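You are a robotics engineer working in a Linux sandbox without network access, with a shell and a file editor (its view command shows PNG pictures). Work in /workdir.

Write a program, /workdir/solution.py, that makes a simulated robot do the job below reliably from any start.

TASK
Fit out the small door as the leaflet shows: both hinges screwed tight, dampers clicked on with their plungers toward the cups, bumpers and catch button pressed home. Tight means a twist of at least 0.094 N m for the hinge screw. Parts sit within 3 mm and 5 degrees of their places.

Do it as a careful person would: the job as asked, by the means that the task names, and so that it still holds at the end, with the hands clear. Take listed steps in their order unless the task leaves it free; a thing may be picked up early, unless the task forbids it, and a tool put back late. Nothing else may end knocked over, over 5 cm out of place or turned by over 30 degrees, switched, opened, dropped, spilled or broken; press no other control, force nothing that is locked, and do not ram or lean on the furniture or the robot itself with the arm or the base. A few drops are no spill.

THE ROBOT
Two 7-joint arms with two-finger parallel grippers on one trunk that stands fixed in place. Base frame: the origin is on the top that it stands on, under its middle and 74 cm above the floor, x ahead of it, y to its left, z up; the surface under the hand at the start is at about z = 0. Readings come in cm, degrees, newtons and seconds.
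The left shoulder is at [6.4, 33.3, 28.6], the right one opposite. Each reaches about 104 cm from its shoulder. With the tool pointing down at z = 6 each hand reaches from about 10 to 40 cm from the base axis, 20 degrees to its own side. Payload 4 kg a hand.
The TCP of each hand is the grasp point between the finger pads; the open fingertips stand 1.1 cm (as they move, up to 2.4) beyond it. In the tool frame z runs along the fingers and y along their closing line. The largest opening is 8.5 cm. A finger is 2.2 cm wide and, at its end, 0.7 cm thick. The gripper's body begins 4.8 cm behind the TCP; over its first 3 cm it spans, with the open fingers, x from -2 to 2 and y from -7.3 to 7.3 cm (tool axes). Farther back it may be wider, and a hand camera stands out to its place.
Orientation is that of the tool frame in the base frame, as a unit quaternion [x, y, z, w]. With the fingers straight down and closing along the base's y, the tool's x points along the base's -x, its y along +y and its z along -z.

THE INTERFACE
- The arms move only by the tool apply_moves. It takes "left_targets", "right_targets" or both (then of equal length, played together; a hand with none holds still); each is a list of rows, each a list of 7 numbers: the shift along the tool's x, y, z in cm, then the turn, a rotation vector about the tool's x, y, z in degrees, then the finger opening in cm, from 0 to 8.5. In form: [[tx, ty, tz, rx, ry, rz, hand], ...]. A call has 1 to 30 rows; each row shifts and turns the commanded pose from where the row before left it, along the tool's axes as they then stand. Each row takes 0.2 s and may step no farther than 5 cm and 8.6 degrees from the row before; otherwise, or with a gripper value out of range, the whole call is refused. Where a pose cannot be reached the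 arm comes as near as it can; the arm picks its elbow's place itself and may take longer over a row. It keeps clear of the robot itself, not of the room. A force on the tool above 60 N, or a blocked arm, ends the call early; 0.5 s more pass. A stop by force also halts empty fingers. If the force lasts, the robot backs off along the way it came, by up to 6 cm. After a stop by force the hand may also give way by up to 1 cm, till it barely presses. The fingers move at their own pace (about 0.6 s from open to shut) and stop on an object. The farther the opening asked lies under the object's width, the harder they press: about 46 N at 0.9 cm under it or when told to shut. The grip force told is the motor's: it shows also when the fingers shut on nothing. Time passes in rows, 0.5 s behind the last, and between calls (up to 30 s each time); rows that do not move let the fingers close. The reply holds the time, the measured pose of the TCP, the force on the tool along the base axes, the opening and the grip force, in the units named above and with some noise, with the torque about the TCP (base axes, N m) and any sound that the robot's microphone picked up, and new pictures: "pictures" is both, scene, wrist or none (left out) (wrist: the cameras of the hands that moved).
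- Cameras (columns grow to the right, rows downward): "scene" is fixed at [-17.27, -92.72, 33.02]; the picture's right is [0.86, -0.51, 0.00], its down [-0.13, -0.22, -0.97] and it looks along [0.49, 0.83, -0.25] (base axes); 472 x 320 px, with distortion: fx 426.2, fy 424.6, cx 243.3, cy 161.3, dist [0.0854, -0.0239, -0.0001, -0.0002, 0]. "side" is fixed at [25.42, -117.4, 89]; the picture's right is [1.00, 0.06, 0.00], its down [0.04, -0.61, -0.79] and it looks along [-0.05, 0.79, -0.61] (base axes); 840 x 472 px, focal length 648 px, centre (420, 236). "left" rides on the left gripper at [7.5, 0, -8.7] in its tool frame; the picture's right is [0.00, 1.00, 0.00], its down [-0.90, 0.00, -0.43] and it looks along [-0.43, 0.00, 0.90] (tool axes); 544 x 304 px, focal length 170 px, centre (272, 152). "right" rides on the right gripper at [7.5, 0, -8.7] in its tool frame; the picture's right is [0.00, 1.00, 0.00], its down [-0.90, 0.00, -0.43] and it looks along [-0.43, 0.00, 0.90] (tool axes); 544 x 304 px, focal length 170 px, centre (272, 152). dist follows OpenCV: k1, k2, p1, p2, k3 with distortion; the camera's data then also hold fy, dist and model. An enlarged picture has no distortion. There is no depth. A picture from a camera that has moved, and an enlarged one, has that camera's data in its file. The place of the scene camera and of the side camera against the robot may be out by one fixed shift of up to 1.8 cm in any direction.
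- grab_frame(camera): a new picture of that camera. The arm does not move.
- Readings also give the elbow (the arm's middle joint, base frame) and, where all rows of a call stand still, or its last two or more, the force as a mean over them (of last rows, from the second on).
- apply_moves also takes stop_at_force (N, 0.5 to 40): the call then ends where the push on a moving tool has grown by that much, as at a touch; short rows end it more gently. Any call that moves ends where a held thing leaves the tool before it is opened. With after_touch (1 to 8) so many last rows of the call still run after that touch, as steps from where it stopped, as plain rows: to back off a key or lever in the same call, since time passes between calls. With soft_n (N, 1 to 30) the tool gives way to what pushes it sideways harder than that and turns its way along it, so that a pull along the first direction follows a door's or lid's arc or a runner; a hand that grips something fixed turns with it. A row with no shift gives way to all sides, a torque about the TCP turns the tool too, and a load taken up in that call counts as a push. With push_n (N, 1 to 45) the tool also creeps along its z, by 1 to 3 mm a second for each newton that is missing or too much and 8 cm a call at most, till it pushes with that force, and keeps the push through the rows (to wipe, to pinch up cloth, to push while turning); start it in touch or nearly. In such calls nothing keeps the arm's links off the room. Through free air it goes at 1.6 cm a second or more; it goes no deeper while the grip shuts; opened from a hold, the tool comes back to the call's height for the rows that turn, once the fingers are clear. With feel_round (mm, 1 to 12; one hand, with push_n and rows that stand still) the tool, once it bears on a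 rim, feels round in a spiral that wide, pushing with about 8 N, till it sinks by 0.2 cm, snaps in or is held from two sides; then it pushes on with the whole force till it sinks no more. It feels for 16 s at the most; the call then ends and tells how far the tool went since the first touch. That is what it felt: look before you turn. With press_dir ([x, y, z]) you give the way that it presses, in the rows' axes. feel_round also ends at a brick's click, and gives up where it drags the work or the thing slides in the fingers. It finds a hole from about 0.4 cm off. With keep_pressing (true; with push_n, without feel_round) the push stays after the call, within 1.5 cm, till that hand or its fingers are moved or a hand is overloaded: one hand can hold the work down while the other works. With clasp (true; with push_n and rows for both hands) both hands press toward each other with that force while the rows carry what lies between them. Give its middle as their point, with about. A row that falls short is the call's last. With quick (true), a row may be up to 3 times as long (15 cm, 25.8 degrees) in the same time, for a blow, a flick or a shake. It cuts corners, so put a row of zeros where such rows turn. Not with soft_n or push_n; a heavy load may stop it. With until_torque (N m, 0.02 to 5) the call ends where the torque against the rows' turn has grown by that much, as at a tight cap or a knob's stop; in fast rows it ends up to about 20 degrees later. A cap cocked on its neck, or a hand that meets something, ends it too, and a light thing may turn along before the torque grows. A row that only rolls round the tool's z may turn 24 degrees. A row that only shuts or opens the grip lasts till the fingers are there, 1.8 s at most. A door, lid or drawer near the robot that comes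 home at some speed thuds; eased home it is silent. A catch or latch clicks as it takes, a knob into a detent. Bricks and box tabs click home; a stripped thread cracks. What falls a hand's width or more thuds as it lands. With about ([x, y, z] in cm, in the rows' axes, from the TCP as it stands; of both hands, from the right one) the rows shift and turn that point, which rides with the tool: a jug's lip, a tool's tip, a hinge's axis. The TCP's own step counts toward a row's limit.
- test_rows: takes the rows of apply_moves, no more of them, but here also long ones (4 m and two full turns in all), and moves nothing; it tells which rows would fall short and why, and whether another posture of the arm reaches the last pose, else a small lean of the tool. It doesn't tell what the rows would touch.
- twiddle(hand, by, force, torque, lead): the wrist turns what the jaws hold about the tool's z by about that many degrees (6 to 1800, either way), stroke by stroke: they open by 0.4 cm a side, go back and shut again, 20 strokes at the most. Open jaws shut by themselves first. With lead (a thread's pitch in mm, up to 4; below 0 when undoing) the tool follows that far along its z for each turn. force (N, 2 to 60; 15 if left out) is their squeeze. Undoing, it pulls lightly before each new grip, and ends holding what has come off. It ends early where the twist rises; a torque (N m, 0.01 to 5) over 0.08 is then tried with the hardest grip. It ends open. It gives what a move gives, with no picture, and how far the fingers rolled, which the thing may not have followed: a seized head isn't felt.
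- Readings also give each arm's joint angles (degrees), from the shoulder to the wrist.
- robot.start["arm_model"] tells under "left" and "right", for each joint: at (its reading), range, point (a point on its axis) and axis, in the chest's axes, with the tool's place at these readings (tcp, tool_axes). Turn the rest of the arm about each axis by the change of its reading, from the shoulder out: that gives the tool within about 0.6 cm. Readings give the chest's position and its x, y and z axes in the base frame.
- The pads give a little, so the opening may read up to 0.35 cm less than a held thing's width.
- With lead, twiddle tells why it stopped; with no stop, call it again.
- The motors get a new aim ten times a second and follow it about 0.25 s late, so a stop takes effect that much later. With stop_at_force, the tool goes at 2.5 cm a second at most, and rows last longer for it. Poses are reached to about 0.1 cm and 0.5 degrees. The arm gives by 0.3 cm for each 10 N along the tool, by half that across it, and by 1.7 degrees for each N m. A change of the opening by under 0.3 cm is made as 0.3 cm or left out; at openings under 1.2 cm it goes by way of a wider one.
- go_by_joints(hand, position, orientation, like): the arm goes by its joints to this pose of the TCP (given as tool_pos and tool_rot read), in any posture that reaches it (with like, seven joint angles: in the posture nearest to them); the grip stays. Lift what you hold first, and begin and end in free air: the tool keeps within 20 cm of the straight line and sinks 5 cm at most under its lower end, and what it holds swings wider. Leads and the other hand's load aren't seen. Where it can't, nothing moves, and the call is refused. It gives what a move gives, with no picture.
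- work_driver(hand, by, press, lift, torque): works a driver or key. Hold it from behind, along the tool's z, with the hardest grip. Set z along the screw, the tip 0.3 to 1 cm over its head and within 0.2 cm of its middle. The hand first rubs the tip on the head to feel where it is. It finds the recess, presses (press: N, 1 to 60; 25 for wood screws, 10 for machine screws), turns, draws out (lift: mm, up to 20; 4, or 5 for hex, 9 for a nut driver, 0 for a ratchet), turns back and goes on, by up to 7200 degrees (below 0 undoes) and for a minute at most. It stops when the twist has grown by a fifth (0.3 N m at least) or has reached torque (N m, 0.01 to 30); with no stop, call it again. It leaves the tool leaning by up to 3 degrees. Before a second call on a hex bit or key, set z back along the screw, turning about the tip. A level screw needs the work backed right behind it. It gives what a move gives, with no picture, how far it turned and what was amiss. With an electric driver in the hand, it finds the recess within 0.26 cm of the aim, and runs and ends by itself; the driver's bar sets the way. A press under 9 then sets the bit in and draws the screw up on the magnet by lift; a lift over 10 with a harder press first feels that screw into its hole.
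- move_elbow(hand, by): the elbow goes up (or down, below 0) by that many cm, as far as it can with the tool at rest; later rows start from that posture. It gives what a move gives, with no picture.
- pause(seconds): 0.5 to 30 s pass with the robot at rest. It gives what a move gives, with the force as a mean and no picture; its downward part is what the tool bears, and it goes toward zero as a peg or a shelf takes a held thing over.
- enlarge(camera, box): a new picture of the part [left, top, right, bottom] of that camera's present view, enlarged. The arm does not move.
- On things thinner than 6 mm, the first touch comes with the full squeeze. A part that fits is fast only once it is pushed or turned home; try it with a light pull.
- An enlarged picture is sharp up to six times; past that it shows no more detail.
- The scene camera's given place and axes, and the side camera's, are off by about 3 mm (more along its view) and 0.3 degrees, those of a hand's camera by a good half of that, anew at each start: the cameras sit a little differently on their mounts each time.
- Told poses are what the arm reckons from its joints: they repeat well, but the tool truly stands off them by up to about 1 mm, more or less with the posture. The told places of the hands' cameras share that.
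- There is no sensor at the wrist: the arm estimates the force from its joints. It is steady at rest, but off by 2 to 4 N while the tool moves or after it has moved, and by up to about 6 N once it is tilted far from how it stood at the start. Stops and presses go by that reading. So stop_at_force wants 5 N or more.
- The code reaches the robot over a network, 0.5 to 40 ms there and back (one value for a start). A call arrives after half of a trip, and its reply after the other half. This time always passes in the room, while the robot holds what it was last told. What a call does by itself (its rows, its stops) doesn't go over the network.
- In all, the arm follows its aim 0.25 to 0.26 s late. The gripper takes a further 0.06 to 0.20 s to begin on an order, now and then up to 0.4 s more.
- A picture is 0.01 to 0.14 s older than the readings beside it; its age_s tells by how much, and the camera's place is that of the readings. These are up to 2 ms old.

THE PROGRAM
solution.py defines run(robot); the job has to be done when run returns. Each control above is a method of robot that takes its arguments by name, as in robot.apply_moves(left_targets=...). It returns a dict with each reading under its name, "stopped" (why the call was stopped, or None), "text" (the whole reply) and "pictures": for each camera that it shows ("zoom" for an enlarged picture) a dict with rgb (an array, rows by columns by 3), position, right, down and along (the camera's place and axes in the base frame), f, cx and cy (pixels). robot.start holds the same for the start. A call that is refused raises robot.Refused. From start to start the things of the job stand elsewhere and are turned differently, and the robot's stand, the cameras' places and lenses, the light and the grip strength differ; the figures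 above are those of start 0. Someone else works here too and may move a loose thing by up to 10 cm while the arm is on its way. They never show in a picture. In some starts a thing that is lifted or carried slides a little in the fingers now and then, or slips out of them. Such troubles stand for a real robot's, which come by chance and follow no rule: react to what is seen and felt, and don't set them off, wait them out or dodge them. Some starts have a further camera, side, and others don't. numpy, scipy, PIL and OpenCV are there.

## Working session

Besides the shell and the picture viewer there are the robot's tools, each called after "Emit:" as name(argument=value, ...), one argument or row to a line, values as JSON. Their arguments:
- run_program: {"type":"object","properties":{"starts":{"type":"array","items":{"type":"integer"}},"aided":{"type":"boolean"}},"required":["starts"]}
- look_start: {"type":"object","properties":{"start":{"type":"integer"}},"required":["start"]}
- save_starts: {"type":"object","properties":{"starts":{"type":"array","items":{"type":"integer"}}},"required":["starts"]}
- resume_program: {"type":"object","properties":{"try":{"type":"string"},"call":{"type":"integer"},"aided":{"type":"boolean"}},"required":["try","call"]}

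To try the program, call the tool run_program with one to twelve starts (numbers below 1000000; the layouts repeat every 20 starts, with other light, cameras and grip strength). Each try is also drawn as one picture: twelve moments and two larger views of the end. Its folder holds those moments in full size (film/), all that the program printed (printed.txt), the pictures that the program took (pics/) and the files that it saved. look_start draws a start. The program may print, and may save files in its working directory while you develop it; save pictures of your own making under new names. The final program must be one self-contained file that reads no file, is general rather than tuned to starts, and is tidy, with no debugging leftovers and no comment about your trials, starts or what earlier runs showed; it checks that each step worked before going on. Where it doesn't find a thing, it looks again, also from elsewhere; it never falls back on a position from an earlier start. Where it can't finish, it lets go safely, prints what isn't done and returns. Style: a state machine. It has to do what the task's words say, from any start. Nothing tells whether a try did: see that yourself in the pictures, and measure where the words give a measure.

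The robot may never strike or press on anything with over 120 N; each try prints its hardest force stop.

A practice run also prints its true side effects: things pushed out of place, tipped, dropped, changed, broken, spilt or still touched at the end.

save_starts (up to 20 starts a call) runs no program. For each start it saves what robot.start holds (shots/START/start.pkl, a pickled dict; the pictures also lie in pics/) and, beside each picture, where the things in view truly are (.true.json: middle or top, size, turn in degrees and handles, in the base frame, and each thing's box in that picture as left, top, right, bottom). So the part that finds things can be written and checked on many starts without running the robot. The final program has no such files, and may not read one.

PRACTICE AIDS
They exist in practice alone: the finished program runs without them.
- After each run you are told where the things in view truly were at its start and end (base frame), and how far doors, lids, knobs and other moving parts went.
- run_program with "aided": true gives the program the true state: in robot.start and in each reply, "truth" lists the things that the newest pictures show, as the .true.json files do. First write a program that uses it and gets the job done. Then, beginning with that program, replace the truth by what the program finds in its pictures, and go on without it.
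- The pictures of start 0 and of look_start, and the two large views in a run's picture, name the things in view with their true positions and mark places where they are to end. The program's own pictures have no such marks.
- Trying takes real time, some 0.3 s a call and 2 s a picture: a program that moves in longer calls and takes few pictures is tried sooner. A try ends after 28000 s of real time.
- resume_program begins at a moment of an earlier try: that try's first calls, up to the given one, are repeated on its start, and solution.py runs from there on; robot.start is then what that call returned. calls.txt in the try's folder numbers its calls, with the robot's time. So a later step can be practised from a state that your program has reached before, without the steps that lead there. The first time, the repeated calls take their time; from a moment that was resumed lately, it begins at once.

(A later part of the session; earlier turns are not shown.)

Emit:
run_program(
  starts=[2004,2009,2010,2012,2014,2016,2017,2018,2015,2019,2011,2005],
)

```text
start 2004: the program ran to its end; ended at 1288 s after 976 calls; force stops 0; side effects: none; picture: runs/049_start2004/film.png
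truly, at the start (base frame, cm): small door middle [25.7, 5.6, 1.0], turned -174.0 degrees; soft-close hinge middle [30.5, 36.8, 2.4], turned -86.0 degrees; soft-close hinge middle [31.1, 28.4, 2.4], turned -86.0 degrees; clip-on damper middle [20.5, 36.1, 3.7], turned -86.0 degrees; clip-on damper middle [21.1, 27.7, 3.7], turned -86.0 degrees; hinge screw middle [12.3, -18.8, 0.3], turned 90.0 degrees; hinge screw middle [20.3, -36.5, 0.3], turned -55.0 degrees; hinge screw middle [13.9, -34.0, 0.3], turned 52.0 degrees; hinge screw middle [18.6, -33.4, 0.3], turned -67.0 degrees; push-in bumper middle [27.8, -21.0, 0.6], turned 10.0 degrees; push-in bumper middle [14.0, -15.1, 0.6], turned 2.0 degrees; catch button middle [29.6, -29.8, 0.8], turned 11.0 degrees; electric cross screwdriver middle [34.8, -19.8, 15.9], turned -93.0 degrees; door leaflet middle [56.0, 5.6, 13.3], turned -86.0 degrees; cross screwdriver middle [34.5, -28.3, 10.1], turned -93.0 degrees; way bar (green end pushed in: it drives in; red: o middle [34.4, -19.7, 10.8], slid to 0.5 (shut -0.5, open 0.5)
truly, at the end (base frame, cm): small door middle [25.7, 5.6, 1.0], turned -174.0 degrees; soft-close hinge middle [16.2, 16.4, 2.1], turned -175.0 degrees; soft-close hinge middle [33.1, 18.0, 2.1], turned -174.0 degrees; clip-on damper middle [20.5, 36.1, 3.7], turned -86.0 degrees; clip-on damper middle [21.1, 27.7, 3.7], turned -86.0 degrees; hinge screw middle [31.0, 14.2, 2.7], turned -56.0 degrees; hinge screw middle [35.8, 14.7, 2.7], turned 56.0 degrees; hinge screw middle [12.4, -32.7, 0.3], turned -32.0 degrees; hinge screw middle [18.9, 13.1, 2.7], turned 42.0 degrees; push-in bumper middle [14.0, -15.1, 0.6], turned 2.0 degrees; catch button middle [29.6, -29.8, 0.8], turned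 11.0 degrees; cross screwdriver middle [34.5, -28.3, 10.1], turned -93.0 degrees; hinge board middle [27.2, 32.3, 1.7], turned -86.0 degrees; electric cross screwdriver middle [34.8, -19.8, 15.9], turned -93.0 degrees; way bar (green end pushed in: it drives in; red: o middle [34.4, -19.7, 10.8], slid to 0.5 (shut -0.5, open 0.5); tool block middle [34.7, -23.9, 3.5], turned -93.0 degrees
truly, parts that move: way bar (green end pushed in: it drives in; red: o slides from -5 (shut) to 5 (open) mm: 5 at the start, 5 to 5 on the way, 5 at the end; electric cross screwdriver shaft turns from 0 (shut) to 360 (open) degrees: 0 at the start, 0 to 0 on the way, 0 at the end
pick: the hinge slipped out of the fingers
pick: the screw slipped out of the fingers
nudge: the left hand met something
pick: the screw can't be grasped where it seems to be
nudge: the left hand met something
pick: the left hand met something
pick: the screw can't be grasped where it seems to be
pick: the left hand met something
pick: the screw can't be grasped where it seems to be
pick: the screw can't be grasped where it seems to be
pick: the left arm finds no way
pick: the screw can't be grasped where it seems to be
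pick: the screw can't be grasped where it seems to be
pick: the screw can't be grasped where it seems to be
pick: the left hand met something
pick: the screw can't be grasped where it seems to be
pick: the screw can't be grasped where it seems to be
Not done: screw 4, screw 1, screw 2, screw 3, damper 1, damper 2, bumper 1, bumper 2, catch button 1

start 2009: the program ran to its end; ended at 2129 s after 1870 calls; force stops 0; side effects: none; picture: runs/049_start2009/film.png
truly, at the start (base frame, cm): small door middle [36.2, 1.0, 1.0], turned -82.0 degrees; soft-close hinge middle [40.2, 35.3, 2.4], turned -77.0 degrees; soft-close hinge middle [42.0, 27.1, 2.4], turned -77.0 degrees; clip-on damper middle [30.4, 33.1, 3.7], turned -77.0 degrees; clip-on damper middle [32.2, 24.9, 3.7], turned -77.0 degrees; hinge screw middle [17.8, -29.7, 0.3], turned 83.0 degrees; hinge screw middle [24.5, -40.6, 0.3], turned -130.0 degrees; hinge screw middle [17.6, -33.6, 0.3], turned -86.0 degrees; hinge screw middle [19.4, -42.2, 0.3], turned -19.0 degrees; push-in bumper middle [19.8, -20.7, 0.6], turned -88.0 degrees; push-in bumper middle [28.8, -27.5, 2.3], turned -90.0 degrees; catch button middle [32.2, -24.1, 0.6], turned 167.0 degrees; electric cross screwdriver middle [40.7, -23.7, 15.9], turned -77.0 degrees; cross screwdriver middle [42.7, -32.0, 10.1], turned -77.0 degrees; way bar (green end pushed in: it drives in; red: o middle [40.2, -23.8, 10.8], slid to 0.5 (shut -0.5, open 0.5); electric cross screwdriver shaft middle [40.7, -23.6, 5.5], turned to 0.0 degrees (shut 0.0, open 360.0)
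truly, at the end (base frame, cm): small door middle [36.1, 1.2, 1.0], turned -82.0 degrees; soft-close hinge middle [25.7, -8.8, 2.2], turned -82.0 degrees; soft-close hinge middle [23.4, 8.2, 2.2], turned -83.0 degrees; clip-on damper middle [24.8, -8.9, 4.0], turned -82.0 degrees; clip-on damper middle [22.6, 8.1, 4.0], turned -83.0 degrees; hinge screw middle [27.2, 6.2, 1.6], turned -140.0 degrees; hinge screw middle [26.6, 11.0, 1.6], turned 103.0 degrees; hinge screw middle [28.8, -5.9, 1.6], turned 114.0 degrees; hinge screw middle [29.5, -10.6, 1.6], turned 126.0 degrees; push-in bumper middle [43.6, 14.8, 1.8], turned 26.0 degrees; catch button middle [45.3, 2.4, 1.8], turned 168.0 degrees; cross screwdriver middle [42.6, -32.0, 10.1], turned -77.0 degrees; electric cross screwdriver middle [40.6, -23.7, 15.9], turned -77.0 degrees; way bar (green end pushed in: it drives in; red: o middle [40.1, -23.8, 10.8], slid to 0.5 (shut -0.5, open 0.5); hinge board middle [37.5, 30.4, 1.7], turned -77.0 degrees; screw board middle [26.0, -27.5, 1.1], turned -90.0 degrees
truly, parts that move: way bar (green end pushed in: it drives in; red: o slides from -5 (shut) to 5 (open) mm: 5 at the start, 5 to 5 on the way, 5 at the end; electric cross screwdriver shaft turns from 0 (shut) to 360 (open) degrees: 0 at the start, -8168.8 to 0 on the way, -8168.8 at the end
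pick: the screw is not where it was
pick: the left hand met something
set down: the screw slipped out of the fingers
pick: the screw did not come between the fingers
fit: the bumper slipped out of the fingers
pick: the bumper is not where it was
pick: the bumper is not where it was
The door is fitted out.

start 2010: the program ran to its end; ended at 1907 s after 1607 calls; force stops 1, the hardest at 60 N; side effects: none; picture: runs/049_start2010/film.png
truly, at the start (base frame, cm): small door middle [29.2, 1.4, 1.0], turned 178.0 degrees; soft-close hinge middle [31.0, 39.1, 2.4], turned -105.0 degrees; soft-close hinge middle [34.7, 27.1, 2.2], turned -114.0 degrees; clip-on damper middle [21.3, 41.7, 3.7], turned -105.0 degrees; clip-on damper middle [19.1, 33.6, 3.7], turned -105.0 degrees; hinge screw middle [11.8, -23.4, 0.3], turned -123.0 degrees; hinge screw middle [17.0, -34.6, 0.3], turned -73.0 degrees; hinge screw middle [14.9, -37.2, 0.4], turned 14.0 degrees; hinge screw middle [11.6, -16.1, 0.3], turned 165.0 degrees; push-in bumper middle [27.4, -25.2, 0.6], turned 26.0 degrees; push-in bumper middle [23.8, -22.5, 2.3], turned -90.0 degrees; catch button middle [21.9, -34.9, 0.8], turned 82.0 degrees; electric cross screwdriver middle [38.0, -21.6, 15.9], turned -105.0 degrees; way bar (green end pushed in: it drives in; red: o middle [37.5, -21.4, 10.8], slid to 0.5 (shut -0.5, open 0.5); cross screwdriver middle [35.8, -29.8, 10.1], turned -105.0 degrees; door leaflet middle [57.4, 5.0, 13.3], turned -90.0 degrees
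truly, at the end (base frame, cm): small door middle [29.2, 1.1, 1.0], turned 178.0 degrees; soft-close hinge middle [21.1, 13.0, 2.2], turned 178.0 degrees; soft-close hinge middle [38.1, 12.4, 2.2], turned 178.0 degrees; clip-on damper middle [38.2, 13.3, 4.0], turned 178.0 degrees; clip-on damper middle [21.1, 13.8, 4.0], turned 178.0 degrees; hinge screw middle [23.4, 9.4, 1.6], turned -140.0 degrees; push-in bumper middle [16.4, -7.8, 1.8], turned -72.0 degrees; push-in bumper middle [41.4, -8.6, 1.8], turned -98.0 degrees; catch button middle [28.9, -8.2, 1.8], turned 152.0 degrees; cross screwdriver middle [35.8, -29.9, 10.1], turned -105.0 degrees; hinge board middle [26.4, 36.0, 1.7], turned -105.0 degrees; electric cross screwdriver middle [37.9, -21.5, 15.9], turned -105.0 degrees; way bar (green end pushed in: it drives in; red: o middle [37.4, -21.4, 10.8], slid to 0.5 (shut -0.5, open 0.5); tool block middle [36.9, -25.7, 3.5], turned -105.0 degrees
truly, parts that move: way bar (green end pushed in: it drives in; red: o slides from -5 (shut) to 5 (open) mm: 5 at the start, 5 to 5 on the way, 5 at the end; electric cross screwdriver shaft turns from 0 (shut) to 360 (open) degrees: 0 at the start, -8106.4 to 0 on the way, -8106.4 at the end
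pick: the screw is not where it was
pick: the screw did not come between the fingers
The door is fitted out.

start 2012: the program ran to its end; ended at 3373 s after 2936 calls; force stops 0; side effects: dr bumper2 is still touched; picture: runs/049_start2012/film.png
truly, at the start (base frame, cm): small door middle [30.3, -3.0, 1.0], turned 173.0 degrees; soft-close hinge middle [35.7, 35.5, 2.2], turned 19.0 degrees; soft-close hinge middle [37.9, 23.4, 2.4], turned -85.0 degrees; clip-on damper middle [27.1, 30.9, 3.7], turned -85.0 degrees; clip-on damper middle [27.9, 22.5, 3.7], turned -85.0 degrees; hinge screw middle [21.5, -39.9, 0.3], turned -172.0 degrees; hinge screw middle [18.5, -35.5, 0.3], turned 105.0 degrees; hinge screw middle [23.5, -29.5, 2.3], turned -90.0 degrees; hinge screw middle [17.6, -30.0, 0.4], turned 79.0 degrees; push-in bumper middle [28.8, -22.5, 2.3], turned -90.0 degrees; push-in bumper middle [36.6, -36.2, 0.5], turned -20.0 degrees; catch button middle [28.8, -32.5, 2.3], turned -90.0 degrees; cross screwdriver middle [41.9, -34.6, 10.1], turned -104.0 degrees; electric cross screwdriver middle [43.8, -26.3, 15.9], turned -104.0 degrees; door leaflet middle [60.9, 0.5, 13.3], turned -92.0 degrees; way bar (green end pushed in: it drives in; red: o middle [43.3, -26.1, 10.8], slid to 0.5 (shut -0.5, open 0.5)
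truly, at the end (base frame, cm): small door middle [30.5, -2.6, 1.0], turned 174.0 degrees; soft-close hinge middle [40.2, 8.1, 2.2], turned 174.0 degrees; soft-close hinge middle [23.2, 9.8, 2.2], turned 175.0 degrees; clip-on damper middle [40.3, 9.0, 4.0], turned 174.0 degrees; clip-on damper middle [23.2, 10.6, 4.0], turned 175.0 degrees; hinge screw middle [25.2, 6.0, 1.6], turned -174.0 degrees; hinge screw middle [37.4, 4.9, 1.6], turned 32.0 degrees; push-in bumper middle [42.1, -13.1, 1.8], turned -101.0 degrees; push-in bumper middle [25.3, -55.3, 30.7], turned 164.0 degrees; catch button middle [28.8, -32.5, 2.3], turned -90.0 degrees; cross screwdriver middle [41.8, -34.6, 10.1], turned -103.0 degrees; electric cross screwdriver middle [43.8, -26.3, 15.9], turned -104.0 degrees; way bar (green end pushed in: it drives in; red: o middle [43.3, -26.1, 10.9], slid to 0.5 (shut -0.5, open 0.5); tool block middle [42.9, -30.3, 3.5], turned -103.0 degrees; screw board middle [26.0, -27.5, 1.1], turned -90.0 degrees; hinge board middle [33.9, 27.3, 1.7], turned -85.0 degrees
truly, parts that move: way bar (green end pushed in: it drives in; red: o slides from -5 (shut) to 5 (open) mm: 5 at the start, 5 to 5 on the way, 5 at the end; electric cross screwdriver shaft turns from 0 (shut) to 360 (open) degrees: 0 at the start, -8208.6 to 0 on the way, -8208.6 at the end
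fit: the screw does not take hold
fit: the hinge has moved in its cup
fit: the screw slipped out of the fingers
pick: the screw did not come between the fingers
fit: the screw does not go in
pick: the screw is not where it was
clear away: the screw is not where it was
pick: the left arm finds no way
pick: the screw did not come between the fingers
fit: the screw does not stand out of the fingers
fit: the screw does not stand out of the fingers
pick: the screw did not come between the fingers
clear away: the screw is not where it was
fit: the screw does not take hold
fit: the left hand can't get to the place of screw 4
set down: there is no room to put the bumper down
set down: there is no room to put the bumper down
set down: there is no room to put the bumper down
set down: there is no room to put the bumper down
set down: there is no room to put the bumper down
set down: there is no room to put the bumper down
set down: there is no room to put the bumper down
set down: there is no room to put the bumper down
set down: there is no room to put the bumper down
set down: there is no room to put the bumper down
Not done: bumper 2, catch button 1

start 2014: the program ran to its end; ended at 1857 s after 1628 calls; force stops 0; side effects: none; picture: runs/049_start2014/film.png
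truly, at the start (base frame, cm): small door middle [31.1, -2.2, 1.0], turned 1.0 degrees; soft-close hinge middle [35.8, 26.5, 2.4], turned -86.0 degrees; soft-close hinge middle [36.4, 18.1, 2.4], turned -86.0 degrees; clip-on damper middle [25.8, 25.8, 3.7], turned -86.0 degrees; clip-on damper middle [26.3, 17.4, 3.7], turned -86.0 degrees; hinge screw middle [17.0, -43.6, 0.3], turned -58.0 degrees; hinge screw middle [24.0, -45.7, 0.3], turned -4.0 degrees; hinge screw middle [17.8, -28.1, 0.3], turned -87.0 degrees; hinge screw middle [19.6, -35.0, 0.3], turned -65.0 degrees; push-in bumper middle [32.1, -28.5, 0.8], turned 51.0 degrees; catch button middle [32.5, -40.7, 0.6], turned -169.0 degrees; cross screwdriver middle [39.3, -35.2, 10.1], turned -97.0 degrees; door leaflet middle [60.9, -1.5, 13.3], turned -86.0 degrees; electric cross screwdriver middle [40.2, -26.7, 15.9], turned -97.0 degrees; way bar (green end pushed in: it drives in; red: o middle [39.8, -26.6, 10.8], slid to 0.5 (shut -0.5, open 0.5); tool block middle [39.8, -30.8, 3.5], turned -97.0 degrees
truly, at the end (base frame, cm): small door middle [31.3, -1.8, 1.0], turned 1.0 degrees; soft-close hinge middle [23.0, -13.5, 2.2], turned 1.0 degrees; soft-close hinge middle [40.1, -13.2, 2.2], turned 2.0 degrees; clip-on damper middle [40.1, -14.1, 4.0], turned 1.0 degrees; clip-on damper middle [23.1, -14.4, 4.0], turned 0.0 degrees; hinge screw middle [25.4, -10.0, 1.6], turned 59.0 degrees; hinge screw middle [20.6, -10.0, 1.6], turned 22.0 degrees; hinge screw middle [37.6, -9.8, 1.6], turned 117.0 degrees; hinge screw middle [42.4, -9.7, 1.6], turned 65.0 degrees; catch button middle [31.2, 7.5, 1.8], turned 160.0 degrees; cross screwdriver middle [39.2, -35.2, 10.1], turned -97.0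 degrees; electric cross screwdriver middle [40.5, -26.7, 15.9], turned -97.0 degrees; way bar (green end pushed in: it drives in; red: o middle [39.9, -26.6, 10.9], slid to 0.5 (shut -0.5, open 0.5); screw board middle [26.0, -32.5, 1.1], turned -90.0 degrees; tool block middle [39.7, -30.9, 3.5], turned -97.0 degrees; electric cross screwdriver shaft middle [40.3, -26.7, 5.5], turned to -8123.8 degrees (shut 0.0, open 360.0)
truly, parts that move: way bar (green end pushed in: it drives in; red: o slides from -5 (shut) to 5 (open) mm: 5 at the start, 5 to 5 on the way, 5 at the end; electric cross screwdriver shaft turns from 0 (shut) to 360 (open) degrees: 0 at the start, -8123.8 to 0 on the way, -8123.8 at the end
pick: the screw slipped out of the fingers
seek: the right arm was held up on its way
The door is fitted out.

start 2016: the program ran to its end; ended at 2704 s after 2381 calls; force stops 0; side effects: none; picture: runs/049_start2016/film.png
truly, at the start (base frame, cm): small door middle [33.3, 1.1, 1.0], turned -90.0 degrees; soft-close hinge middle [40.8, 33.4, 2.4], turned -80.0 degrees; soft-close hinge middle [42.3, 25.2, 2.4], turned -80.0 degrees; clip-on damper middle [30.9, 31.6, 3.7], turned -80.0 degrees; clip-on damper middle [32.4, 23.3, 3.7], turned -80.0 degrees; hinge screw middle [19.2, -41.0, 0.3], turned -54.0 degrees; hinge screw middle [16.3, -39.0, 0.3], turned -163.0 degrees; push-in bumper middle [28.8, -22.5, 2.3], turned -90.0 degrees; push-in bumper middle [28.8, -27.5, 2.3], turned -90.0 degrees; catch button middle [17.0, -20.6, 0.8], turned -64.0 degrees; electric cross screwdriver middle [44.8, -23.5, 15.9], turned -106.0 degrees; cross screwdriver middle [42.5, -31.7, 10.1], turned -106.0 degrees; way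 bar (green end pushed in: it drives in; red: o middle [44.4, -23.4, 10.8], slid to 0.5 (shut -0.5, open 0.5); electric cross screwdriver shaft middle [44.9, -23.5, 5.5], turned to 0.0 degrees (shut 0.0, open 360.0); tool block middle [43.8, -27.5, 3.5], turned -106.0 degrees; door leaflet middle [62.4, 0.4, 13.3], turned -91.0 degrees
truly, at the end (base frame, cm): small door middle [33.2, 0.8, 1.0], turned -91.0 degrees; soft-close hinge middle [21.7, 9.4, 2.2], turned -91.0 degrees; soft-close hinge middle [21.5, -7.6, 2.2], turned -90.0 degrees; clip-on damper middle [20.7, -7.6, 4.0], turned -90.0 degrees; clip-on damper middle [20.8, 9.4, 4.0], turned -91.0 degrees; push-in bumper middle [42.6, 13.3, 1.8], turned -79.0 degrees; push-in bumper middle [42.4, -11.7, 1.8], turned -22.0 degrees; catch button middle [42.5, 0.8, 1.8], turned 149.0 degrees; cross screwdriver middle [42.6, -31.5, 10.1], turned -106.0 degrees; electric cross screwdriver middle [44.8, -23.5, 15.9], turned -106.0 degrees; screw board middle [25.9, -27.5, 1.1], turned -90.0 degrees; hinge board middle [38.0, 28.6, 1.7], turned -80.0 degrees; way bar (green end pushed in: it drives in; red: o middle [44.3, -23.4, 10.8], slid to 0.5 (shut -0.5, open 0.5); tool block middle [43.7, -27.5, 3.5], turned -106.0 degrees
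truly, parts that move: way bar (green end pushed in: it drives in; red: o slides from -5 (shut) to 5 (open) mm: 5 at the start, 5 to 5 on the way, 5 at the end; electric cross screwdriver shaft turns from 0 (shut) to 360 (open) degrees: 0 at the start, -8182.3 to 0 on the way, -8182.3 at the end
find: not found: screw
pick: the screw did not come between the fingers
pick: the catch button did not come between the fingers
pass over: the hands find no place to meet
The door is fitted out.

start 2017: the program ran to its end; ended at 1431 s after 1210 calls; force stops 0; side effects: none; picture: runs/049_start2017/film.png
truly, at the start (base frame, cm): small door middle [31.3, -9.5, 1.0], turned -93.0 degrees; soft-close hinge middle [36.6, 25.3, 2.4], turned -101.0 degrees; soft-close hinge middle [35.0, 17.0, 2.4], turned -101.0 degrees; clip-on damper middle [26.7, 27.1, 3.7], turned -101.0 degrees; clip-on damper middle [25.2, 18.9, 3.7], turned -101.0 degrees; hinge screw middle [16.7, -34.5, 0.3], turned -96.0 degrees; hinge screw middle [23.3, -37.3, 2.3], turned -91.0 degrees; hinge screw middle [23.2, -41.3, 2.3], turned -91.0 degrees; hinge screw middle [23.7, -51.5, 0.3], turned -149.0 degrees; push-in bumper middle [27.2, -29.9, 0.6], turned 97.0 degrees; push-in bumper middle [28.5, -39.3, 2.3], turned -91.0 degrees; catch button middle [28.5, -44.3, 2.3], turned -91.0 degrees; electric cross screwdriver middle [42.7, -35.7, 15.9], turned -86.0 degrees; way bar (green end pushed in: it drives in; red: o middle [42.2, -35.7, 10.8], slid to 0.5 (shut -0.5, open 0.5); cross screwdriver middle [43.4, -44.2, 10.1], turned -86.0 degrees; electric cross screwdriver shaft middle [42.8, -35.6, 5.5], turned to 0.0 degrees (shut 0.0, open 360.0)
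truly, at the end (base frame, cm): small door middle [31.3, -9.4, 1.0], turned -93.0 degrees; soft-close hinge middle [20.1, -0.4, 2.2], turned -92.0 degrees; soft-close hinge middle [19.3, -17.4, 2.2], turned -92.0 degrees; clip-on damper middle [18.4, -17.4, 4.0], turned -92.0 degrees; clip-on damper middle [19.2, -0.4, 4.0], turned -92.0 degrees; catch button middle [40.6, -9.9, 1.8], turned -83.0 degrees; cross screwdriver middle [43.3, -44.2, 10.1], turned -86.0 degrees; electric cross screwdriver middle [42.6, -35.7, 15.9], turned -87.0 degrees; way bar (green end pushed in: it drives in; red: o middle [42.2, -35.7, 10.8], slid to 0.5 (shut -0.5, open 0.5); screw board middle [25.7, -39.3, 1.1], turned -91.0 degrees; tool block middle [43.0, -39.8, 3.5], turned -86.0 degrees; electric cross screwdriver shaft middle [42.7, -35.6, 5.5], turned to -8103.3 degrees (shut 0.0, open 360.0)
truly, parts that move: way bar (green end pushed in: it drives in; red: o slides from -5 (shut) to 5 (open) mm: 5 at the start, 5 to 5 on the way, 5 at the end; electric cross screwdriver shaft turns from 0 (shut) to 360 (open) degrees: 0 at the start, -8103.3 to 0 on the way, -8103.3 at the end
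The door is fitted out.

start 2018: the program ran to its end; ended at 2088 s after 1924 calls; force stops 0; side effects: none; picture: runs/049_start2018/film.png
truly, at the start (base frame, cm): small door middle [32.0, -10.8, 1.0], turned -153.0 degrees; soft-close hinge middle [35.4, 24.8, 2.2], turned 21.0 degrees; soft-close hinge middle [35.2, 12.4, 2.4], turned -93.0 degrees; clip-on damper middle [25.6, 21.3, 3.7], turned -93.0 degrees; clip-on damper middle [25.2, 13.0, 3.7], turned -93.0 degrees; hinge screw middle [16.0, -46.0, 0.3], turned -162.0 degrees; hinge screw middle [16.6, -37.8, 0.3], turned -122.0 degrees; hinge screw middle [18.6, -34.0, 0.3], turned -147.0 degrees; hinge screw middle [19.9, -48.3, 0.3], turned -57.0 degrees; push-in bumper middle [28.8, -32.5, 2.3], turned -90.0 degrees; push-in bumper middle [32.6, -38.3, 0.6], turned 13.0 degrees; catch button middle [30.7, -49.3, 0.8], turned -22.0 degrees; cross screwdriver middle [41.2, -43.9, 10.1], turned -81.0 degrees; electric cross screwdriver middle [39.8, -35.5, 15.9], turned -81.0 degrees; way bar (green end pushed in: it drives in; red: o middle [39.3, -35.5, 10.8], slid to 0.5 (shut -0.5, open 0.5); tool block middle [40.5, -39.6, 3.5], turned -81.0 degrees
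truly, at the end (base frame, cm): small door middle [31.9, -10.1, 1.0], turned -155.0 degrees; soft-close hinge middle [34.7, 4.0, 2.2], turned -154.0 degrees; soft-close hinge middle [19.3, -3.1, 2.2], turned -155.0 degrees; clip-on damper middle [18.9, -2.3, 4.0], turned -155.0 degrees; clip-on damper middle [34.3, 4.7, 4.0], turned -155.0 degrees; hinge screw middle [38.4, 1.8, 1.6], turned 32.0 degrees; hinge screw middle [23.0, -5.3, 1.6], turned 40.0 degrees; hinge screw middle [18.6, -7.3, 1.6], turned 81.0 degrees; hinge screw middle [34.1, -0.2, 1.6], turned 80.0 degrees; push-in bumper middle [47.1, -13.4, 1.8], turned -81.0 degrees; push-in bumper middle [24.4, -23.8, 1.8], turned -20.0 degrees; catch button middle [35.7, -18.6, 1.8], turned -131.0 degrees; cross screwdriver middle [41.0, -43.9, 10.1], turned -80.0 degrees; electric cross screwdriver middle [39.7, -35.6, 15.9], turned -81.0 degrees; way bar (green end pushed in: it drives in; red: o middle [39.2, -35.6, 10.8], slid to 0.5 (shut -0.5, open 0.5); tool block middle [40.5, -39.6, 3.5], turned -80.0 degrees
truly, parts that move: way bar (green end pushed in: it drives in; red: o slides from -5 (shut) to 5 (open) mm: 5 at the start, 5 to 5 on the way, 5 at the end; electric cross screwdriver shaft turns from 0 (shut) to 360 (open) degrees: 0 at the start, -8270.7 to 0 on the way, -8270.7 at the end
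fit: the screw does not take hold
fit: the catch button does not go in
The door is fitted out.

start 2015: the program ran to its end; ended at 2395 s after 2061 calls; force stops 0; side effects: none; picture: runs/049_start2015/film.png
truly, at the start (base frame, cm): small door middle [20.2, 5.8, 1.0], turned 92.0 degrees; soft-close hinge middle [31.2, 37.5, 2.4], turned -93.0 degrees; soft-close hinge middle [30.8, 29.1, 2.4], turned -93.0 degrees; clip-on damper middle [21.2, 38.1, 3.7], turned -93.0 degrees; clip-on damper middle [20.8, 29.7, 3.7], turned -93.0 degrees; hinge screw middle [11.1, -24.0, 0.3], turned 176.0 degrees; hinge screw middle [13.4, -27.0, 0.3], turned -60.0 degrees; hinge screw middle [11.3, -19.9, 0.3], turned 148.0 degrees; hinge screw middle [18.3, -29.0, 2.3], turned -92.0 degrees; push-in bumper middle [18.9, -12.9, 0.6], turned 166.0 degrees; push-in bumper middle [23.8, -23.2, 2.3], turned -92.0 degrees; catch button middle [29.9, -23.6, 0.8], turned 166.0 degrees; electric cross screwdriver middle [35.2, -18.0, 15.9], turned -97.0 degrees; way bar (green end pushed in: it drives in; red: o middle [34.8, -17.9, 10.8], slid to 0.5 (shut -0.5, open 0.5); cross screwdriver middle [34.2, -26.5, 10.1], turned -97.0 degrees; electric cross screwdriver shaft middle [35.3, -17.9, 5.5], turned to 0.0 degrees (shut 0.0, open 360.0)
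truly, at the end (base frame, cm): small door middle [20.6, 5.8, 1.0], turned 92.0 degrees; soft-close hinge middle [31.9, 14.8, 2.2], turned 93.0 degrees; soft-close hinge middle [32.5, -2.3, 2.2], turned 91.0 degrees; clip-on damper middle [33.4, -2.3, 4.0], turned 91.0 degrees; clip-on damper middle [32.7, 14.9, 4.0], turned 93.0 degrees; push-in bumper middle [10.8, 18.0, 1.8], turned -93.0 degrees; push-in bumper middle [11.8, -7.0, 1.8], turned 96.0 degrees; catch button middle [11.3, 5.5, 1.8], turned -75.0 degrees; cross screwdriver middle [34.2, -26.5, 10.1], turned -97.0 degrees; hinge board middle [27.4, 33.5, 1.7], turned -93.0 degrees; electric cross screwdriver middle [35.5, -18.1, 15.9], turned -98.0 degrees; way bar (green end pushed in: it drives in; red: o middle [34.9, -18.0, 10.9], slid to 0.5 (shut -0.5, open 0.5)
truly, parts that move: way bar (green end pushed in: it drives in; red: o slides from -5 (shut) to 5 (open) mm: 5 at the start, 5 to 5 on the way, 5 at the end; electric cross screwdriver shaft turns from 0 (shut) to 360 (open) degrees: 0 at the start, -8195 to 0 on the way, -8195 at the end
fit: the bumper does not go in
fit: the left hand can't get to the place of bumper 1
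retreat: the left arm finds no way
pick: the bumper is not where it was
fit: the place of bumper 2 is not to be seen
fit: the place of bumper 2 is not to be seen
The door is fitted out.

start 2019: the program ran to its end; ended at 2559 s after 2418 calls; force stops 0; side effects: none; picture: runs/049_start2019/film.png
truly, at the start (base frame, cm): small door middle [30.1, -12.9, 1.0], turned -167.0 degrees; soft-close hinge middle [37.4, 24.8, 2.2], turned -11.0 degrees; soft-close hinge middle [36.5, 12.6, 2.4], turned -90.0 degrees; clip-on damper middle [26.5, 20.9, 3.7], turned -90.0 degrees; clip-on damper middle [26.5, 12.5, 3.7], turned -90.0 degrees; hinge screw middle [16.4, -45.9, 0.3], turned -123.0 degrees; hinge screw middle [15.7, -35.5, 0.3], turned 145.0 degrees; hinge screw middle [19.5, -40.2, 0.3], turned 66.0 degrees; hinge screw middle [22.9, -49.7, 0.3], turned -73.0 degrees; push-in bumper middle [28.8, -32.5, 2.3], turned -90.0 degrees; push-in bumper middle [30.2, -47.1, 0.6], turned 167.0 degrees; catch button middle [35.0, -40.6, 0.8], turned 64.0 degrees; door leaflet middle [60.8, -4.3, 13.3], turned -89.0 degrees; cross screwdriver middle [40.1, -43.5, 10.1], turned -85.0 degrees; electric cross screwdriver middle [39.3, -35.0, 15.9], turned -85.0 degrees; way bar (green end pushed in: it drives in; red: o middle [38.9, -35.0, 10.8], slid to 0.5 (shut -0.5, open 0.5)
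truly, at the end (base frame, cm): small door middle [30.5, -12.7, 1.0], turned -167.0 degrees; soft-close hinge middle [36.2, 0.5, 2.2], turned -167.0 degrees; soft-close hinge middle [19.7, -3.3, 2.2], turned -168.0 degrees; clip-on damper middle [19.5, -2.5, 4.0], turned -168.0 degrees; clip-on damper middle [36.0, 1.3, 4.0], turned -168.0 degrees; hinge screw middle [18.1, -7.3, 1.6], turned 53.0 degrees; push-in bumper middle [44.8, -19.0, 1.8], turned -100.0 degrees; push-in bumper middle [20.4, -24.6, 1.8], turned -75.0 degrees; catch button middle [32.6, -21.8, 1.8], turned -4.0 degrees; cross screwdriver middle [40.1, -43.5, 10.1], turned -85.0 degrees; electric cross screwdriver middle [39.2, -35.1, 15.9], turned -86.0 degrees; way bar (green end pushed in: it drives in; red: o middle [38.7, -35.1, 10.9], slid to 0.5 (shut -0.5, open 0.5); tool block middle [39.7, -39.1, 3.5], turned -85.0 degrees; screw board middle [26.0, -37.5, 1.1], turned -90.0 degrees; electric cross screwdriver shaft middle [39.2, -35.0, 5.5], turned to -8584.2 degrees (shut 0.0, open 360.0)
truly, parts that move: way bar (green end pushed in: it drives in; red: o slides from -5 (shut) to 5 (open) mm: 5 at the start, 5 to 5 on the way, 5 at the end; electric cross screwdriver shaft turns from 0 (shut) to 360 (open) degrees: 0 at the start, -8584.2 to 0 on the way, -8584.2 at the end
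pick: the screw did not come between the fingers
drive: the place of screw 3 is not to be seen
drive: the place of screw 3 is not to be seen
drive: the place of screw 3 is not to be seen
drive: the place of screw 3 is not to be seen
drive: the place of screw 3 is not to be seen
drive: the place of screw 3 is not to be seen
drive: the place of screw 3 is not to be seen
fit: the bumper does not go in
fit: the bumper does not go in
pick: the catch button can't be grasped where it seems to be
pick: the catch button can't be grasped where it seems to be
pick: the catch button can't be grasped where it seems to be
pick: the catch button can't be grasped where it seems to be
pick: the catch button is not where it was
The door is fitted out.

start 2011: the program ran to its end; ended at 2085 s after 1561 calls; force stops 0; side effects: none; picture: runs/049_start2011/film.png
truly, at the start (base frame, cm): small door middle [29.8, 0.5, 1.0], turned -83.0 degrees; soft-close hinge middle [31.7, 33.7, 2.4], turned -85.0 degrees; soft-close hinge middle [32.4, 25.3, 2.4], turned -85.0 degrees; clip-on damper middle [21.7, 32.8, 3.7], turned -85.0 degrees; clip-on damper middle [22.5, 24.4, 3.7], turned -85.0 degrees; hinge screw middle [18.5, -21.5, 2.3], turned -90.0 degrees; hinge screw middle [17.8, -40.7, 0.3], turned -153.0 degrees; hinge screw middle [11.4, -40.7, 0.3], turned -147.0 degrees; hinge screw middle [14.0, -24.7, 0.3], turned 112.0 degrees; push-in bumper middle [27.4, -18.4, 0.6], turned 30.0 degrees; push-in bumper middle [20.5, -37.2, 0.6], turned 157.0 degrees; catch button middle [29.8, -23.4, 0.8], turned -174.0 degrees; electric cross screwdriver middle [34.2, -23.4, 15.9], turned -88.0 degrees; cross screwdriver middle [34.7, -31.9, 10.1],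 turned -88.0 degrees; way bar (green end pushed in: it drives in; red: o middle [33.8, -23.4, 10.8], slid to 0.5 (shut -0.5, open 0.5); electric cross screwdriver shaft middle [34.3, -23.3, 5.5], turned to 0.0 degrees (shut 0.0, open 360.0)
truly, at the end (base frame, cm): small door middle [29.6, 0.6, 1.0], turned -83.0 degrees; soft-close hinge middle [19.1, -9.4, 2.2], turned -82.0 degrees; soft-close hinge middle [17.0, 7.5, 2.2], turned -83.0 degrees; clip-on damper middle [18.3, -9.5, 4.0], turned -82.0 degrees; clip-on damper middle [16.1, 7.4, 4.0], turned -83.0 degrees; hinge screw middle [20.8, 5.6, 1.6], turned -9.0 degrees; hinge screw middle [22.9, -11.3, 1.6], turned -140.0 degrees; push-in bumper middle [40.4, -10.6, 1.8], turned 41.0 degrees; push-in bumper middle [37.2, 14.2, 1.8], turned 154.0 degrees; catch button middle [29.8, -23.4, 0.8], turned -174.0 degrees; cross screwdriver middle [34.7, -32.0, 10.1], turned -87.0 degrees; electric cross screwdriver middle [34.1, -23.2, 15.9], turned -88.0 degrees; way bar (green end pushed in: it drives in; red: o middle [33.6, -23.3, 10.8], slid to 0.5 (shut -0.5, open 0.5); hinge board middle [28.4, 29.2, 1.7], turned -85.0 degrees; tool block middle [34.4, -27.6, 3.5], turned -87.0 degrees; screw board middle [21.0, -27.5, 1.1], turned -90.0 degrees
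truly, parts that move: way bar (green end pushed in: it drives in; red: o slides from -5 (shut) to 5 (open) mm: 5 at the start, 5 to 5 on the way, 5 at the end; electric cross screwdriver shaft turns from 0 (shut) to 360 (open) degrees: 0 at the start, -8157.9 to 0 on the way, -8157.9 at the end
pick: the bumper is not where it was
pick: the catch button can't be grasped where it seems to be
pick: the catch button can't be grasped where it seems to be
pick: the catch button can't be grasped where it seems to be
pick: the catch button can't be grasped where it seems to be
pick: the catch button can't be grasped where it seems to be
pick: the catch button can't be grasped where it seems to be
pick: the catch button can't be grasped where it seems to be
pick: the catch button can't be grasped where it seems to be
pick: the catch button can't be grasped where it seems to be
pick: the catch button can't be grasped where it seems to be
pick: the catch button can't be grasped where it seems to be
pick: the catch button can't be grasped where it seems to be
pick: the catch button can't be grasped where it seems to be
pick: the catch button can't be grasped where it seems to be
pick: the catch button can't be grasped where it seems to be
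pick: the catch button can't be grasped where it seems to be
pick: the catch button can't be grasped where it seems to be
Not done: catch button 1

start 2005: the program ran to its end; ended at 2138 s after 1867 calls; force stops 0; side effects: none; picture: runs/049_start2005/film.png
truly, at the start (base frame, cm): small door middle [36.2, -1.8, 1.0], turned -90.0 degrees; soft-close hinge middle [42.9, 33.4, 2.2], turned -115.0 degrees; soft-close hinge middle [33.7, 25.9, 2.4], turned -107.0 degrees; clip-on damper middle [26.6, 36.9, 3.7], turned -107.0 degrees; clip-on damper middle [24.1, 28.9, 3.7], turned -107.0 degrees; hinge screw middle [17.4, -33.5, 0.3], turned 75.0 degrees; hinge screw middle [21.1, -37.8, 0.3], turned -71.0 degrees; hinge screw middle [22.5, -41.8, 0.3], turned -24.0 degrees; hinge screw middle [18.7, -25.0, 0.3], turned 69.0 degrees; push-in bumper middle [32.4, -26.3, 0.6], turned 171.0 degrees; push-in bumper middle [20.0, -18.7, 0.6], turned -127.0 degrees; catch button middle [27.7, -39.2, 0.8], turned -148.0 degrees; electric cross screwdriver middle [44.6, -24.4, 15.9], turned -104.0 degrees; cross screwdriver middle [42.6, -32.7, 10.1], turned -104.0 degrees; way bar (green end pushed in: it drives in; red: o middle [44.2, -24.3, 10.8], slid to 0.5 (shut -0.5, open 0.5); electric cross screwdriver shaft middle [44.7, -24.4, 5.5], turned to 0.0 degrees (shut 0.0, open 360.0)
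truly, at the end (base frame, cm): small door middle [36.3, -1.6, 1.0], turned -91.0 degrees; soft-close hinge middle [24.8, 7.1, 2.2], turned -91.0 degrees; soft-close hinge middle [24.6, -9.9, 2.2], turned -91.0 degrees; clip-on damper middle [24.0, 7.1, 4.0], turned -91.0 degrees; clip-on damper middle [23.7, -9.9, 4.0], turned -91.0 degrees; hinge screw middle [28.1, -7.6, 1.6], turned 155.0 degrees; hinge screw middle [28.1, -12.4, 1.6], turned -10.0 degrees; hinge screw middle [28.4, 9.4, 1.6], turned 80.0 degrees; hinge screw middle [28.3, 4.6, 1.6], turned 35.0 degrees; push-in bumper middle [45.4, -14.2, 1.8], turned -1.0 degrees; push-in bumper middle [45.8, 10.8, 1.8], turned -124.0 degrees; catch button middle [45.6, -1.7, 1.8], turned -178.0 degrees; cross screwdriver middle [42.6, -32.7, 10.1], turned -104.0 degrees; electric cross screwdriver middle [44.5, -24.3, 15.9], turned -104.0 degrees; hinge board middle [31.4, 31.1, 1.7], turned -107.0 degrees; way bar (green end pushed in: it drives in; red: o middle [44.0, -24.2, 10.8], slid to 0.5 (shut -0.5, open 0.5)
truly, parts that move: way bar (green end pushed in: it drives in; red: o slides from -5 (shut) to 5 (open) mm: 5 at the start, 5 to 5 on the way, 5 at the end; electric cross screwdriver shaft turns from 0 (shut) to 360 (open) degrees: 0 at the start, -8366.4 to 0 on the way, -8366.4 at the end
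pick: the screw did not come between the fingers
pick: the screw did not come between the fingers
pick: the screw did not come between the fingers
drive: screw 1 is not tight
fit: the catch button does not go in
The door is fitted out.
```

```bash
cd /workdir && tools/sm 049
```

```text
049_start2004 calls 966 snaps 0 tight 0 z  troubles 223 754 838 839 864 874 874 895 895 906 921 922 930 938 956 956 966 
049_start2005 calls 1864 snaps 5 tight 4 z 21.8 21.81 21.83 21.81  troubles 493 527 678 959 1777 
049_start2009 calls 1865 snaps 5 tight 4 z 21.89 21.89 21.88 21.91  troubles 490 523 551 939 1409 1634 1647 
049_start2010 calls 1603 snaps 5 tight 4 z 21.93 21.97 21.95 21.97  troubles 505 820 
049_start2011 calls 1559 snaps 4 tight 4 z 21.86 21.84 21.87 21.87  troubles 1100 1428 1439 1447 1455 1463 1471 1479 1487 1495 1503 1511 1519 1527 1535 1543 1551 1559 
049_start2012 calls 2932 snaps 3 tight 4 z 21.92 21.92 21.92 21.92  troubles 388 407 627 874 1158 1212 1233 1325 1391 1490 1509 1556 1676 2307 2307 2930 2932 2932 2932 2932 2932 2932 2932 2932 2932 
049_start2014 calls 1610 snaps 5 tight 4 z 21.9 21.92 21.93 21.92  troubles 628 630 
049_start2015 calls 2056 snaps 5 tight 4 z 21.97 21.95 21.96 21.95  troubles 1401 1402 1404 1532 1650 1668 
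049_start2016 calls 2286 snaps 5 tight 4 z 21.94 21.94 21.96 21.93  troubles 686 1476 2121 2177 
049_start2017 calls 1207 snaps 5 tight 4 z 21.91 21.92 21.91 21.92  troubles 
049_start2018 calls 1917 snaps 5 tight 4 z 21.9 21.9 21.92 21.89  troubles 919 1831 
049_start2019 calls 2412 snaps 5 tight 4 z 21.92 21.91 21.93 21.93  troubles 732 1025 1061 1097 1133 1170 1207 1243 1780 1979 2252 2263 2272 2280 2293 
```

```bash
cd /workdir && tools/lq 049_start2004 735 966 | cut -c1-200 | head -90
```

```text
742 = refit (screw80@[ 14.17 -34.75 0.48]y107.6t80.0 v0742 .) -> 0.80
f-0.05 753 grip right 0.76 [1.4 0.5 3. ]
754 stopped apply_moves stopped in row 3 (right hand): the held thing left the tool; the commanded pose is now the measured one
754 TROUBLE the screw slipped out of the fingers
754 STATE SEEK screw 4
none14.7,-35.77 775 = identify_small ([ 11.79 -31.89 0. ] . (screw)) -> screw80@[ 11.8 -31.88 0.48]y16.5t80.0
775 STATE PICK screw 4
776 SHORT [26.06 55.97 33.03] -> [ 12.73 -29.97 2.73] [-5.18 19.32 0. ] -165.00000000000003 [-45.3 -0.3 3.4 102.4 0.2 78. 3.7] 1 left hand would fall short: row 1 
783 STATE NUDGE screw 4
783 > nudge (screw80@[ 11.8 -31.88 0.48]y16.5t80.0 left [ 13.04 -29.89 2.73]y15.0t150.0 [ 1.55 -5.8 0. ])
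786 grip left 0.0 [0.8 1.2 2. ]
fNone 800 STATE SEEK screw 4
none14.07,-37.46 824 = identify_small ([ 12.41 -32.85 0. ] . (screw)) -> screw80@[ 11.94 -33.01 0.48]y23.1t80.0
824 STATE PICK screw 4
825 SHORT [26.03 55.86 32.97] -> [ 13.32 -34.63 2.73] [ 0. 20. -0.] 180.0 [-35.6 -0.9 13.4 103.2 0. 77.5 4.2] 1 left hand would fall short: row 1 (row 1: the arm 
826 SHORT [26.03 55.86 32.97] -> [ 13.14 -34.63 2.73] [ 0. 30. -0.] 180.0 [-35.6 -0.9 13.4 103.2 0. 77.5 4.2] 1 left hand would fall short: row 1 (row 1: the arm 
832 STATE NUDGE screw 4
832 > nudge (screw80@[ 11.94 -33.01 0.48]y23.1t80.0 left [ 13.14 -34.63 2.73]y-0.0t150.0 [0. 6. 0.])
835 grip left 0.0 [ 1.6 -0.6 2.4]
838 TROUBLE the left hand met something
838 STATE PICK screw 4
839 SHORT [ 13.92 -34.51 5.13] -> [ 13.32 -31.1 2.73] [ 0. 20. -0.] 179.99999999999997 [ 65.3 78.2 -29.9 26. 0.1 86.4 -74.5] 1 left hand would fall short: row 1 (
839 TROUBLE the screw can't be grasped where it seems to be
839 STATE SEEK screw 4
849 = identify_small ([ 12.63 -32.71 0. ] . (screw)) -> screw80@[ 11.99 -33.14 0.48]y26.2t80.0
849 STATE PICK screw 4
850 SHORT [25.98 56.03 32.95] -> [ 12.99 -32.94 2.69] [ 0. 20. -0.] 180.0 [-24.4 -0.7 25.1 103.1 0.1 78. 4.5] 1 left hand would fall short: row 1 (row 1: the arm 
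851 SHORT [25.98 56.03 32.95] -> [ 13.67 -32.94 5.87] [ 0. 20. -0.] 180.0 [-24.4 -0.7 25.1 103.1 0.1 78. 4.5] 1 left hand would fall short: row 1 (row 1: the arm 
852 SHORT [25.98 56.03 32.95] -> [ 13.36 -31.17 2.73] [ 0. 20. -0.] 179.99999999999997 [-24.4 -0.7 25.1 103.1 0.1 78. 4.5] 1 left hand would fall short: row 1 (ro
853 SHORT [25.98 56.03 32.95] -> [ 13.36 -31.97 2.73] [ 0. 20. -0.] 179.99999999999997 [-24.4 -0.7 25.1 103.1 0.1 78. 4.5] 1 left hand would fall short: row 1 (ro
854 SHORT [25.98 56.03 32.95] -> [ 13.36 -32.77 2.73] [ 0. 20. -0.] 179.99999999999997 [-24.4 -0.7 25.1 103.1 0.1 78. 4.5] 1 left hand would fall short: row 1 (ro
855 SHORT [25.98 56.03 32.95] -> [ 13.36 -33.57 2.73] [ 0. 20. -0.] 179.99999999999997 [-24.4 -0.7 25.1 103.1 0.1 78. 4.5] 1 left hand would fall short: row 1 (ro
856 SHORT [25.98 56.03 32.95] -> [ 13.36 -34.37 2.73] [ 0. 20. -0.] 179.99999999999997 [-24.4 -0.7 25.1 103.1 0.1 78. 4.5] 1 left hand would fall short: row 1 (ro
857 SHORT [25.98 56.03 32.95] -> [ 13.36 -35.17 2.73] [ 0. 20. -0.] 179.99999999999997 [-24.4 -0.7 25.1 103.1 0.1 78. 4.5] 1 left hand would fall short: row 1 (ro
858 SHORT [25.98 56.03 32.95] -> [ 14.05 -31.17 5.91] [ 0. 20. -0.] 179.99999999999997 [-24.4 -0.7 25.1 103.1 0.1 78. 4.5] 1 left hand would fall short: row 1 (ro
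858 STATE NUDGE screw 4
858 > nudge (screw80@[ 11.99 -33.14 0.48]y26.2t80.0 left [ 13.36 -31.17 2.73]y-0.0t160.0 [-0. -4. 0.])
861 grip left 0.0 [1.5 0.6 2. ]
864 TROUBLE the left hand met something
864 STATE PICK screw 4
865 SHORT [ 13.87 -31.12 4.55] -> [ 12.99 -32.94 2.69] [ 0. 20. -0.] 180.0 [ 63. 68.6 -32.9 48.8 11.8 71.2 -81.9] 1 left hand would fall short: row 1 (row 1: the 
867 > pick (left screw80@[ 11.99 -33.14 0.48]y26.2t80.0 Mw0.8c5.1) lean [ 0. 30. -0.] yaw 180 spare [-0.11]
873 = refit (screw80@[ 11.99 -33.14 0.48]y26.2t80.0 v0873 .) -> 0.69
874 TROUBLE the left hand met something
874 STATE PICK screw 4
874 TROUBLE the screw can't be grasped where it seems to be
874 STATE SEEK screw 4
875 SHORT [ 13.94 -33.17 5.71] -> [26. 56. 33.] [ 0. -0. 0.] -135.0 [ 66.1 73.5 -18. 33.5 -11.4 83.4 -70.7] 29 left hand would fall short: row 2 (row 2: the arm w
885 = identify_small ([ 12.59 -32.58 0. ] . (screw)) -> screw80@[ 12. -33.13 0.48]y24.9t80.0
885 STATE PICK screw 4
886 SHORT [26.07 56.06 32.86] -> [ 12.95 -33.14 2.69] [ 0. 30. -0.] 180.0 [ -2. -1.5 46.6 103.9 1.1 77.3 3.5] 1 left hand would fall short: row 1 (row 1: the arm 
887 SHORT [26.07 56.06 32.86] -> [ 13.95 -33.14 5.72] [ 0. 30. -0.] 180.0 [ -2. -1.5 46.6 103.9 1.1 77.3 3.5] 1 left hand would fall short: row 1 (row 1: the arm 
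887 > pick (left screw80@[ 12. -33.13 0.48]y24.9t80.0 Mw0.8c5.0) lean [ 0. 30. -0.] yaw 180 spare [-0.1]
894 = refit (screw80@[ 12. -33.13 0.48]y24.9t80.0 v0894 .) -> 0.69
895 TROUBLE the left hand met something
895 STATE PICK screw 4
895 TROUBLE the screw can't be grasped where it seems to be
895 STATE SEEK screw 4
896 SHORT [ 13.95 -33.08 5.02] -> [26. 56. 33.] [ 0. -0. 0.] -135.0 [ 66.4 73.5 -16.3 34.4 -12.8 82.5 -69.6] 29 left hand would fall short: row 2 (row 2: the arm 
906 = identify_small ([ 12.59 -32.55 0. ] . (screw)) -> screw80@[ 11.96 -33.13 0.48]y24.9t80.0
906 STATE PICK screw 4
906 TROUBLE the screw can't be grasped where it seems to be
906 STATE SEEK screw 4
914 = identify_small ([ 12.64 -32.82 0. ] . (screw)) -> screw80@[ 11.98 -33.17 0.48]y26.1t80.0
914 STATE PICK screw 4
915 SHORT [26.13 56.05 32.83] -> [ 12.98 -32.97 2.69] [ 0. 20. -0.] 180.0 [ -4.6 -1. 44.3 103.7 0.6 77.4 4. ] 1 left hand would fall short: row 1 (row 1: the arm 
916 SHORT [26.13 56.05 32.83] -> [ 13.66 -32.97 5.87] [ 0. 20. -0.] 180.0 [ -4.6 -1. 44.3 103.7 0.6 77.4 4. ] 1 left hand would fall short: row 1 (row 1: the arm 
916 > pick (left screw80@[ 11.98 -33.17 0.48]y26.1t80.0 Mw1.2c8.5) lean [ 0. 20. -0.] yaw 180 spare [0.22]
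920 SHORT [26.13 56.05 32.83] -> [ 13.66 -32.97 5.87] [ 0. 20. -0.] -180.0 [ -4.5 -1.1 44.2 103.7 0.8 77.3 3.8] 24 left hand would fall short: row 24 (row 24: the
921 SHORT [26.13 56.05 32.83] -> [ 13.66 -32.97 5.87] [ 0. 20. -0.] -180.0 [ -4.5 -1.1 44.2 103.7 0.8 77.3 3.8] 24 left hand would fall short: row 24 (row 24: the
921 TROUBLE the left arm finds no way
921 STATE RETREAT screw 4
921 STATE PICK screw 4
922 SHORT [26.13 56.05 32.83] -> [ 12.98 -32.97 2.69] [ 0. 20. -0.] 180.0 [ -4.5 -1.1 44.2 103.7 0.8 77.3 3.8] 1 left hand would fall short: row 1 (row 1: the arm
922 TROUBLE the screw can't be grasped where it seems to be
922 STATE SEEK screw 4
930 = identify_small ([ 12.66 -32.84 0. ] . (screw)) -> screw80@[ 11.95 -33.07 0.48]y25.1t80.0
930 STATE PICK screw 4
930 TROUBLE the screw can't be grasped where it seems to be
930 STATE SEEK screw 4
938 = identify_small ([ 12.63 -32.75 0. ] . (screw)) -> screw80@[ 11.96 -33.07 0.48]y25.6t80.0
938 STATE PICK screw 4
938 TROUBLE the screw can't be grasped where it seems to be
938 STATE SEEK screw 4
946 = identify_small ([ 12.63 -32.75 0. ] . (screw)) -> screw80@[ 12. -33.15 0.48]y26.0t80.0
946 STATE PICK screw 4
948 > pick (left screw80@[ 12. -33.15 0.48]y26.0t80.0 Mw0.8c5.1) lean [ 0. 30. -0.] yaw 180 spare [-0.1]
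955 = refit (screw80@[ 12. -33.15 0.48]y26.0t80.0 v0955 .) -> 0.66
956 TROUBLE the left hand met something
956 STATE PICK screw 4
```

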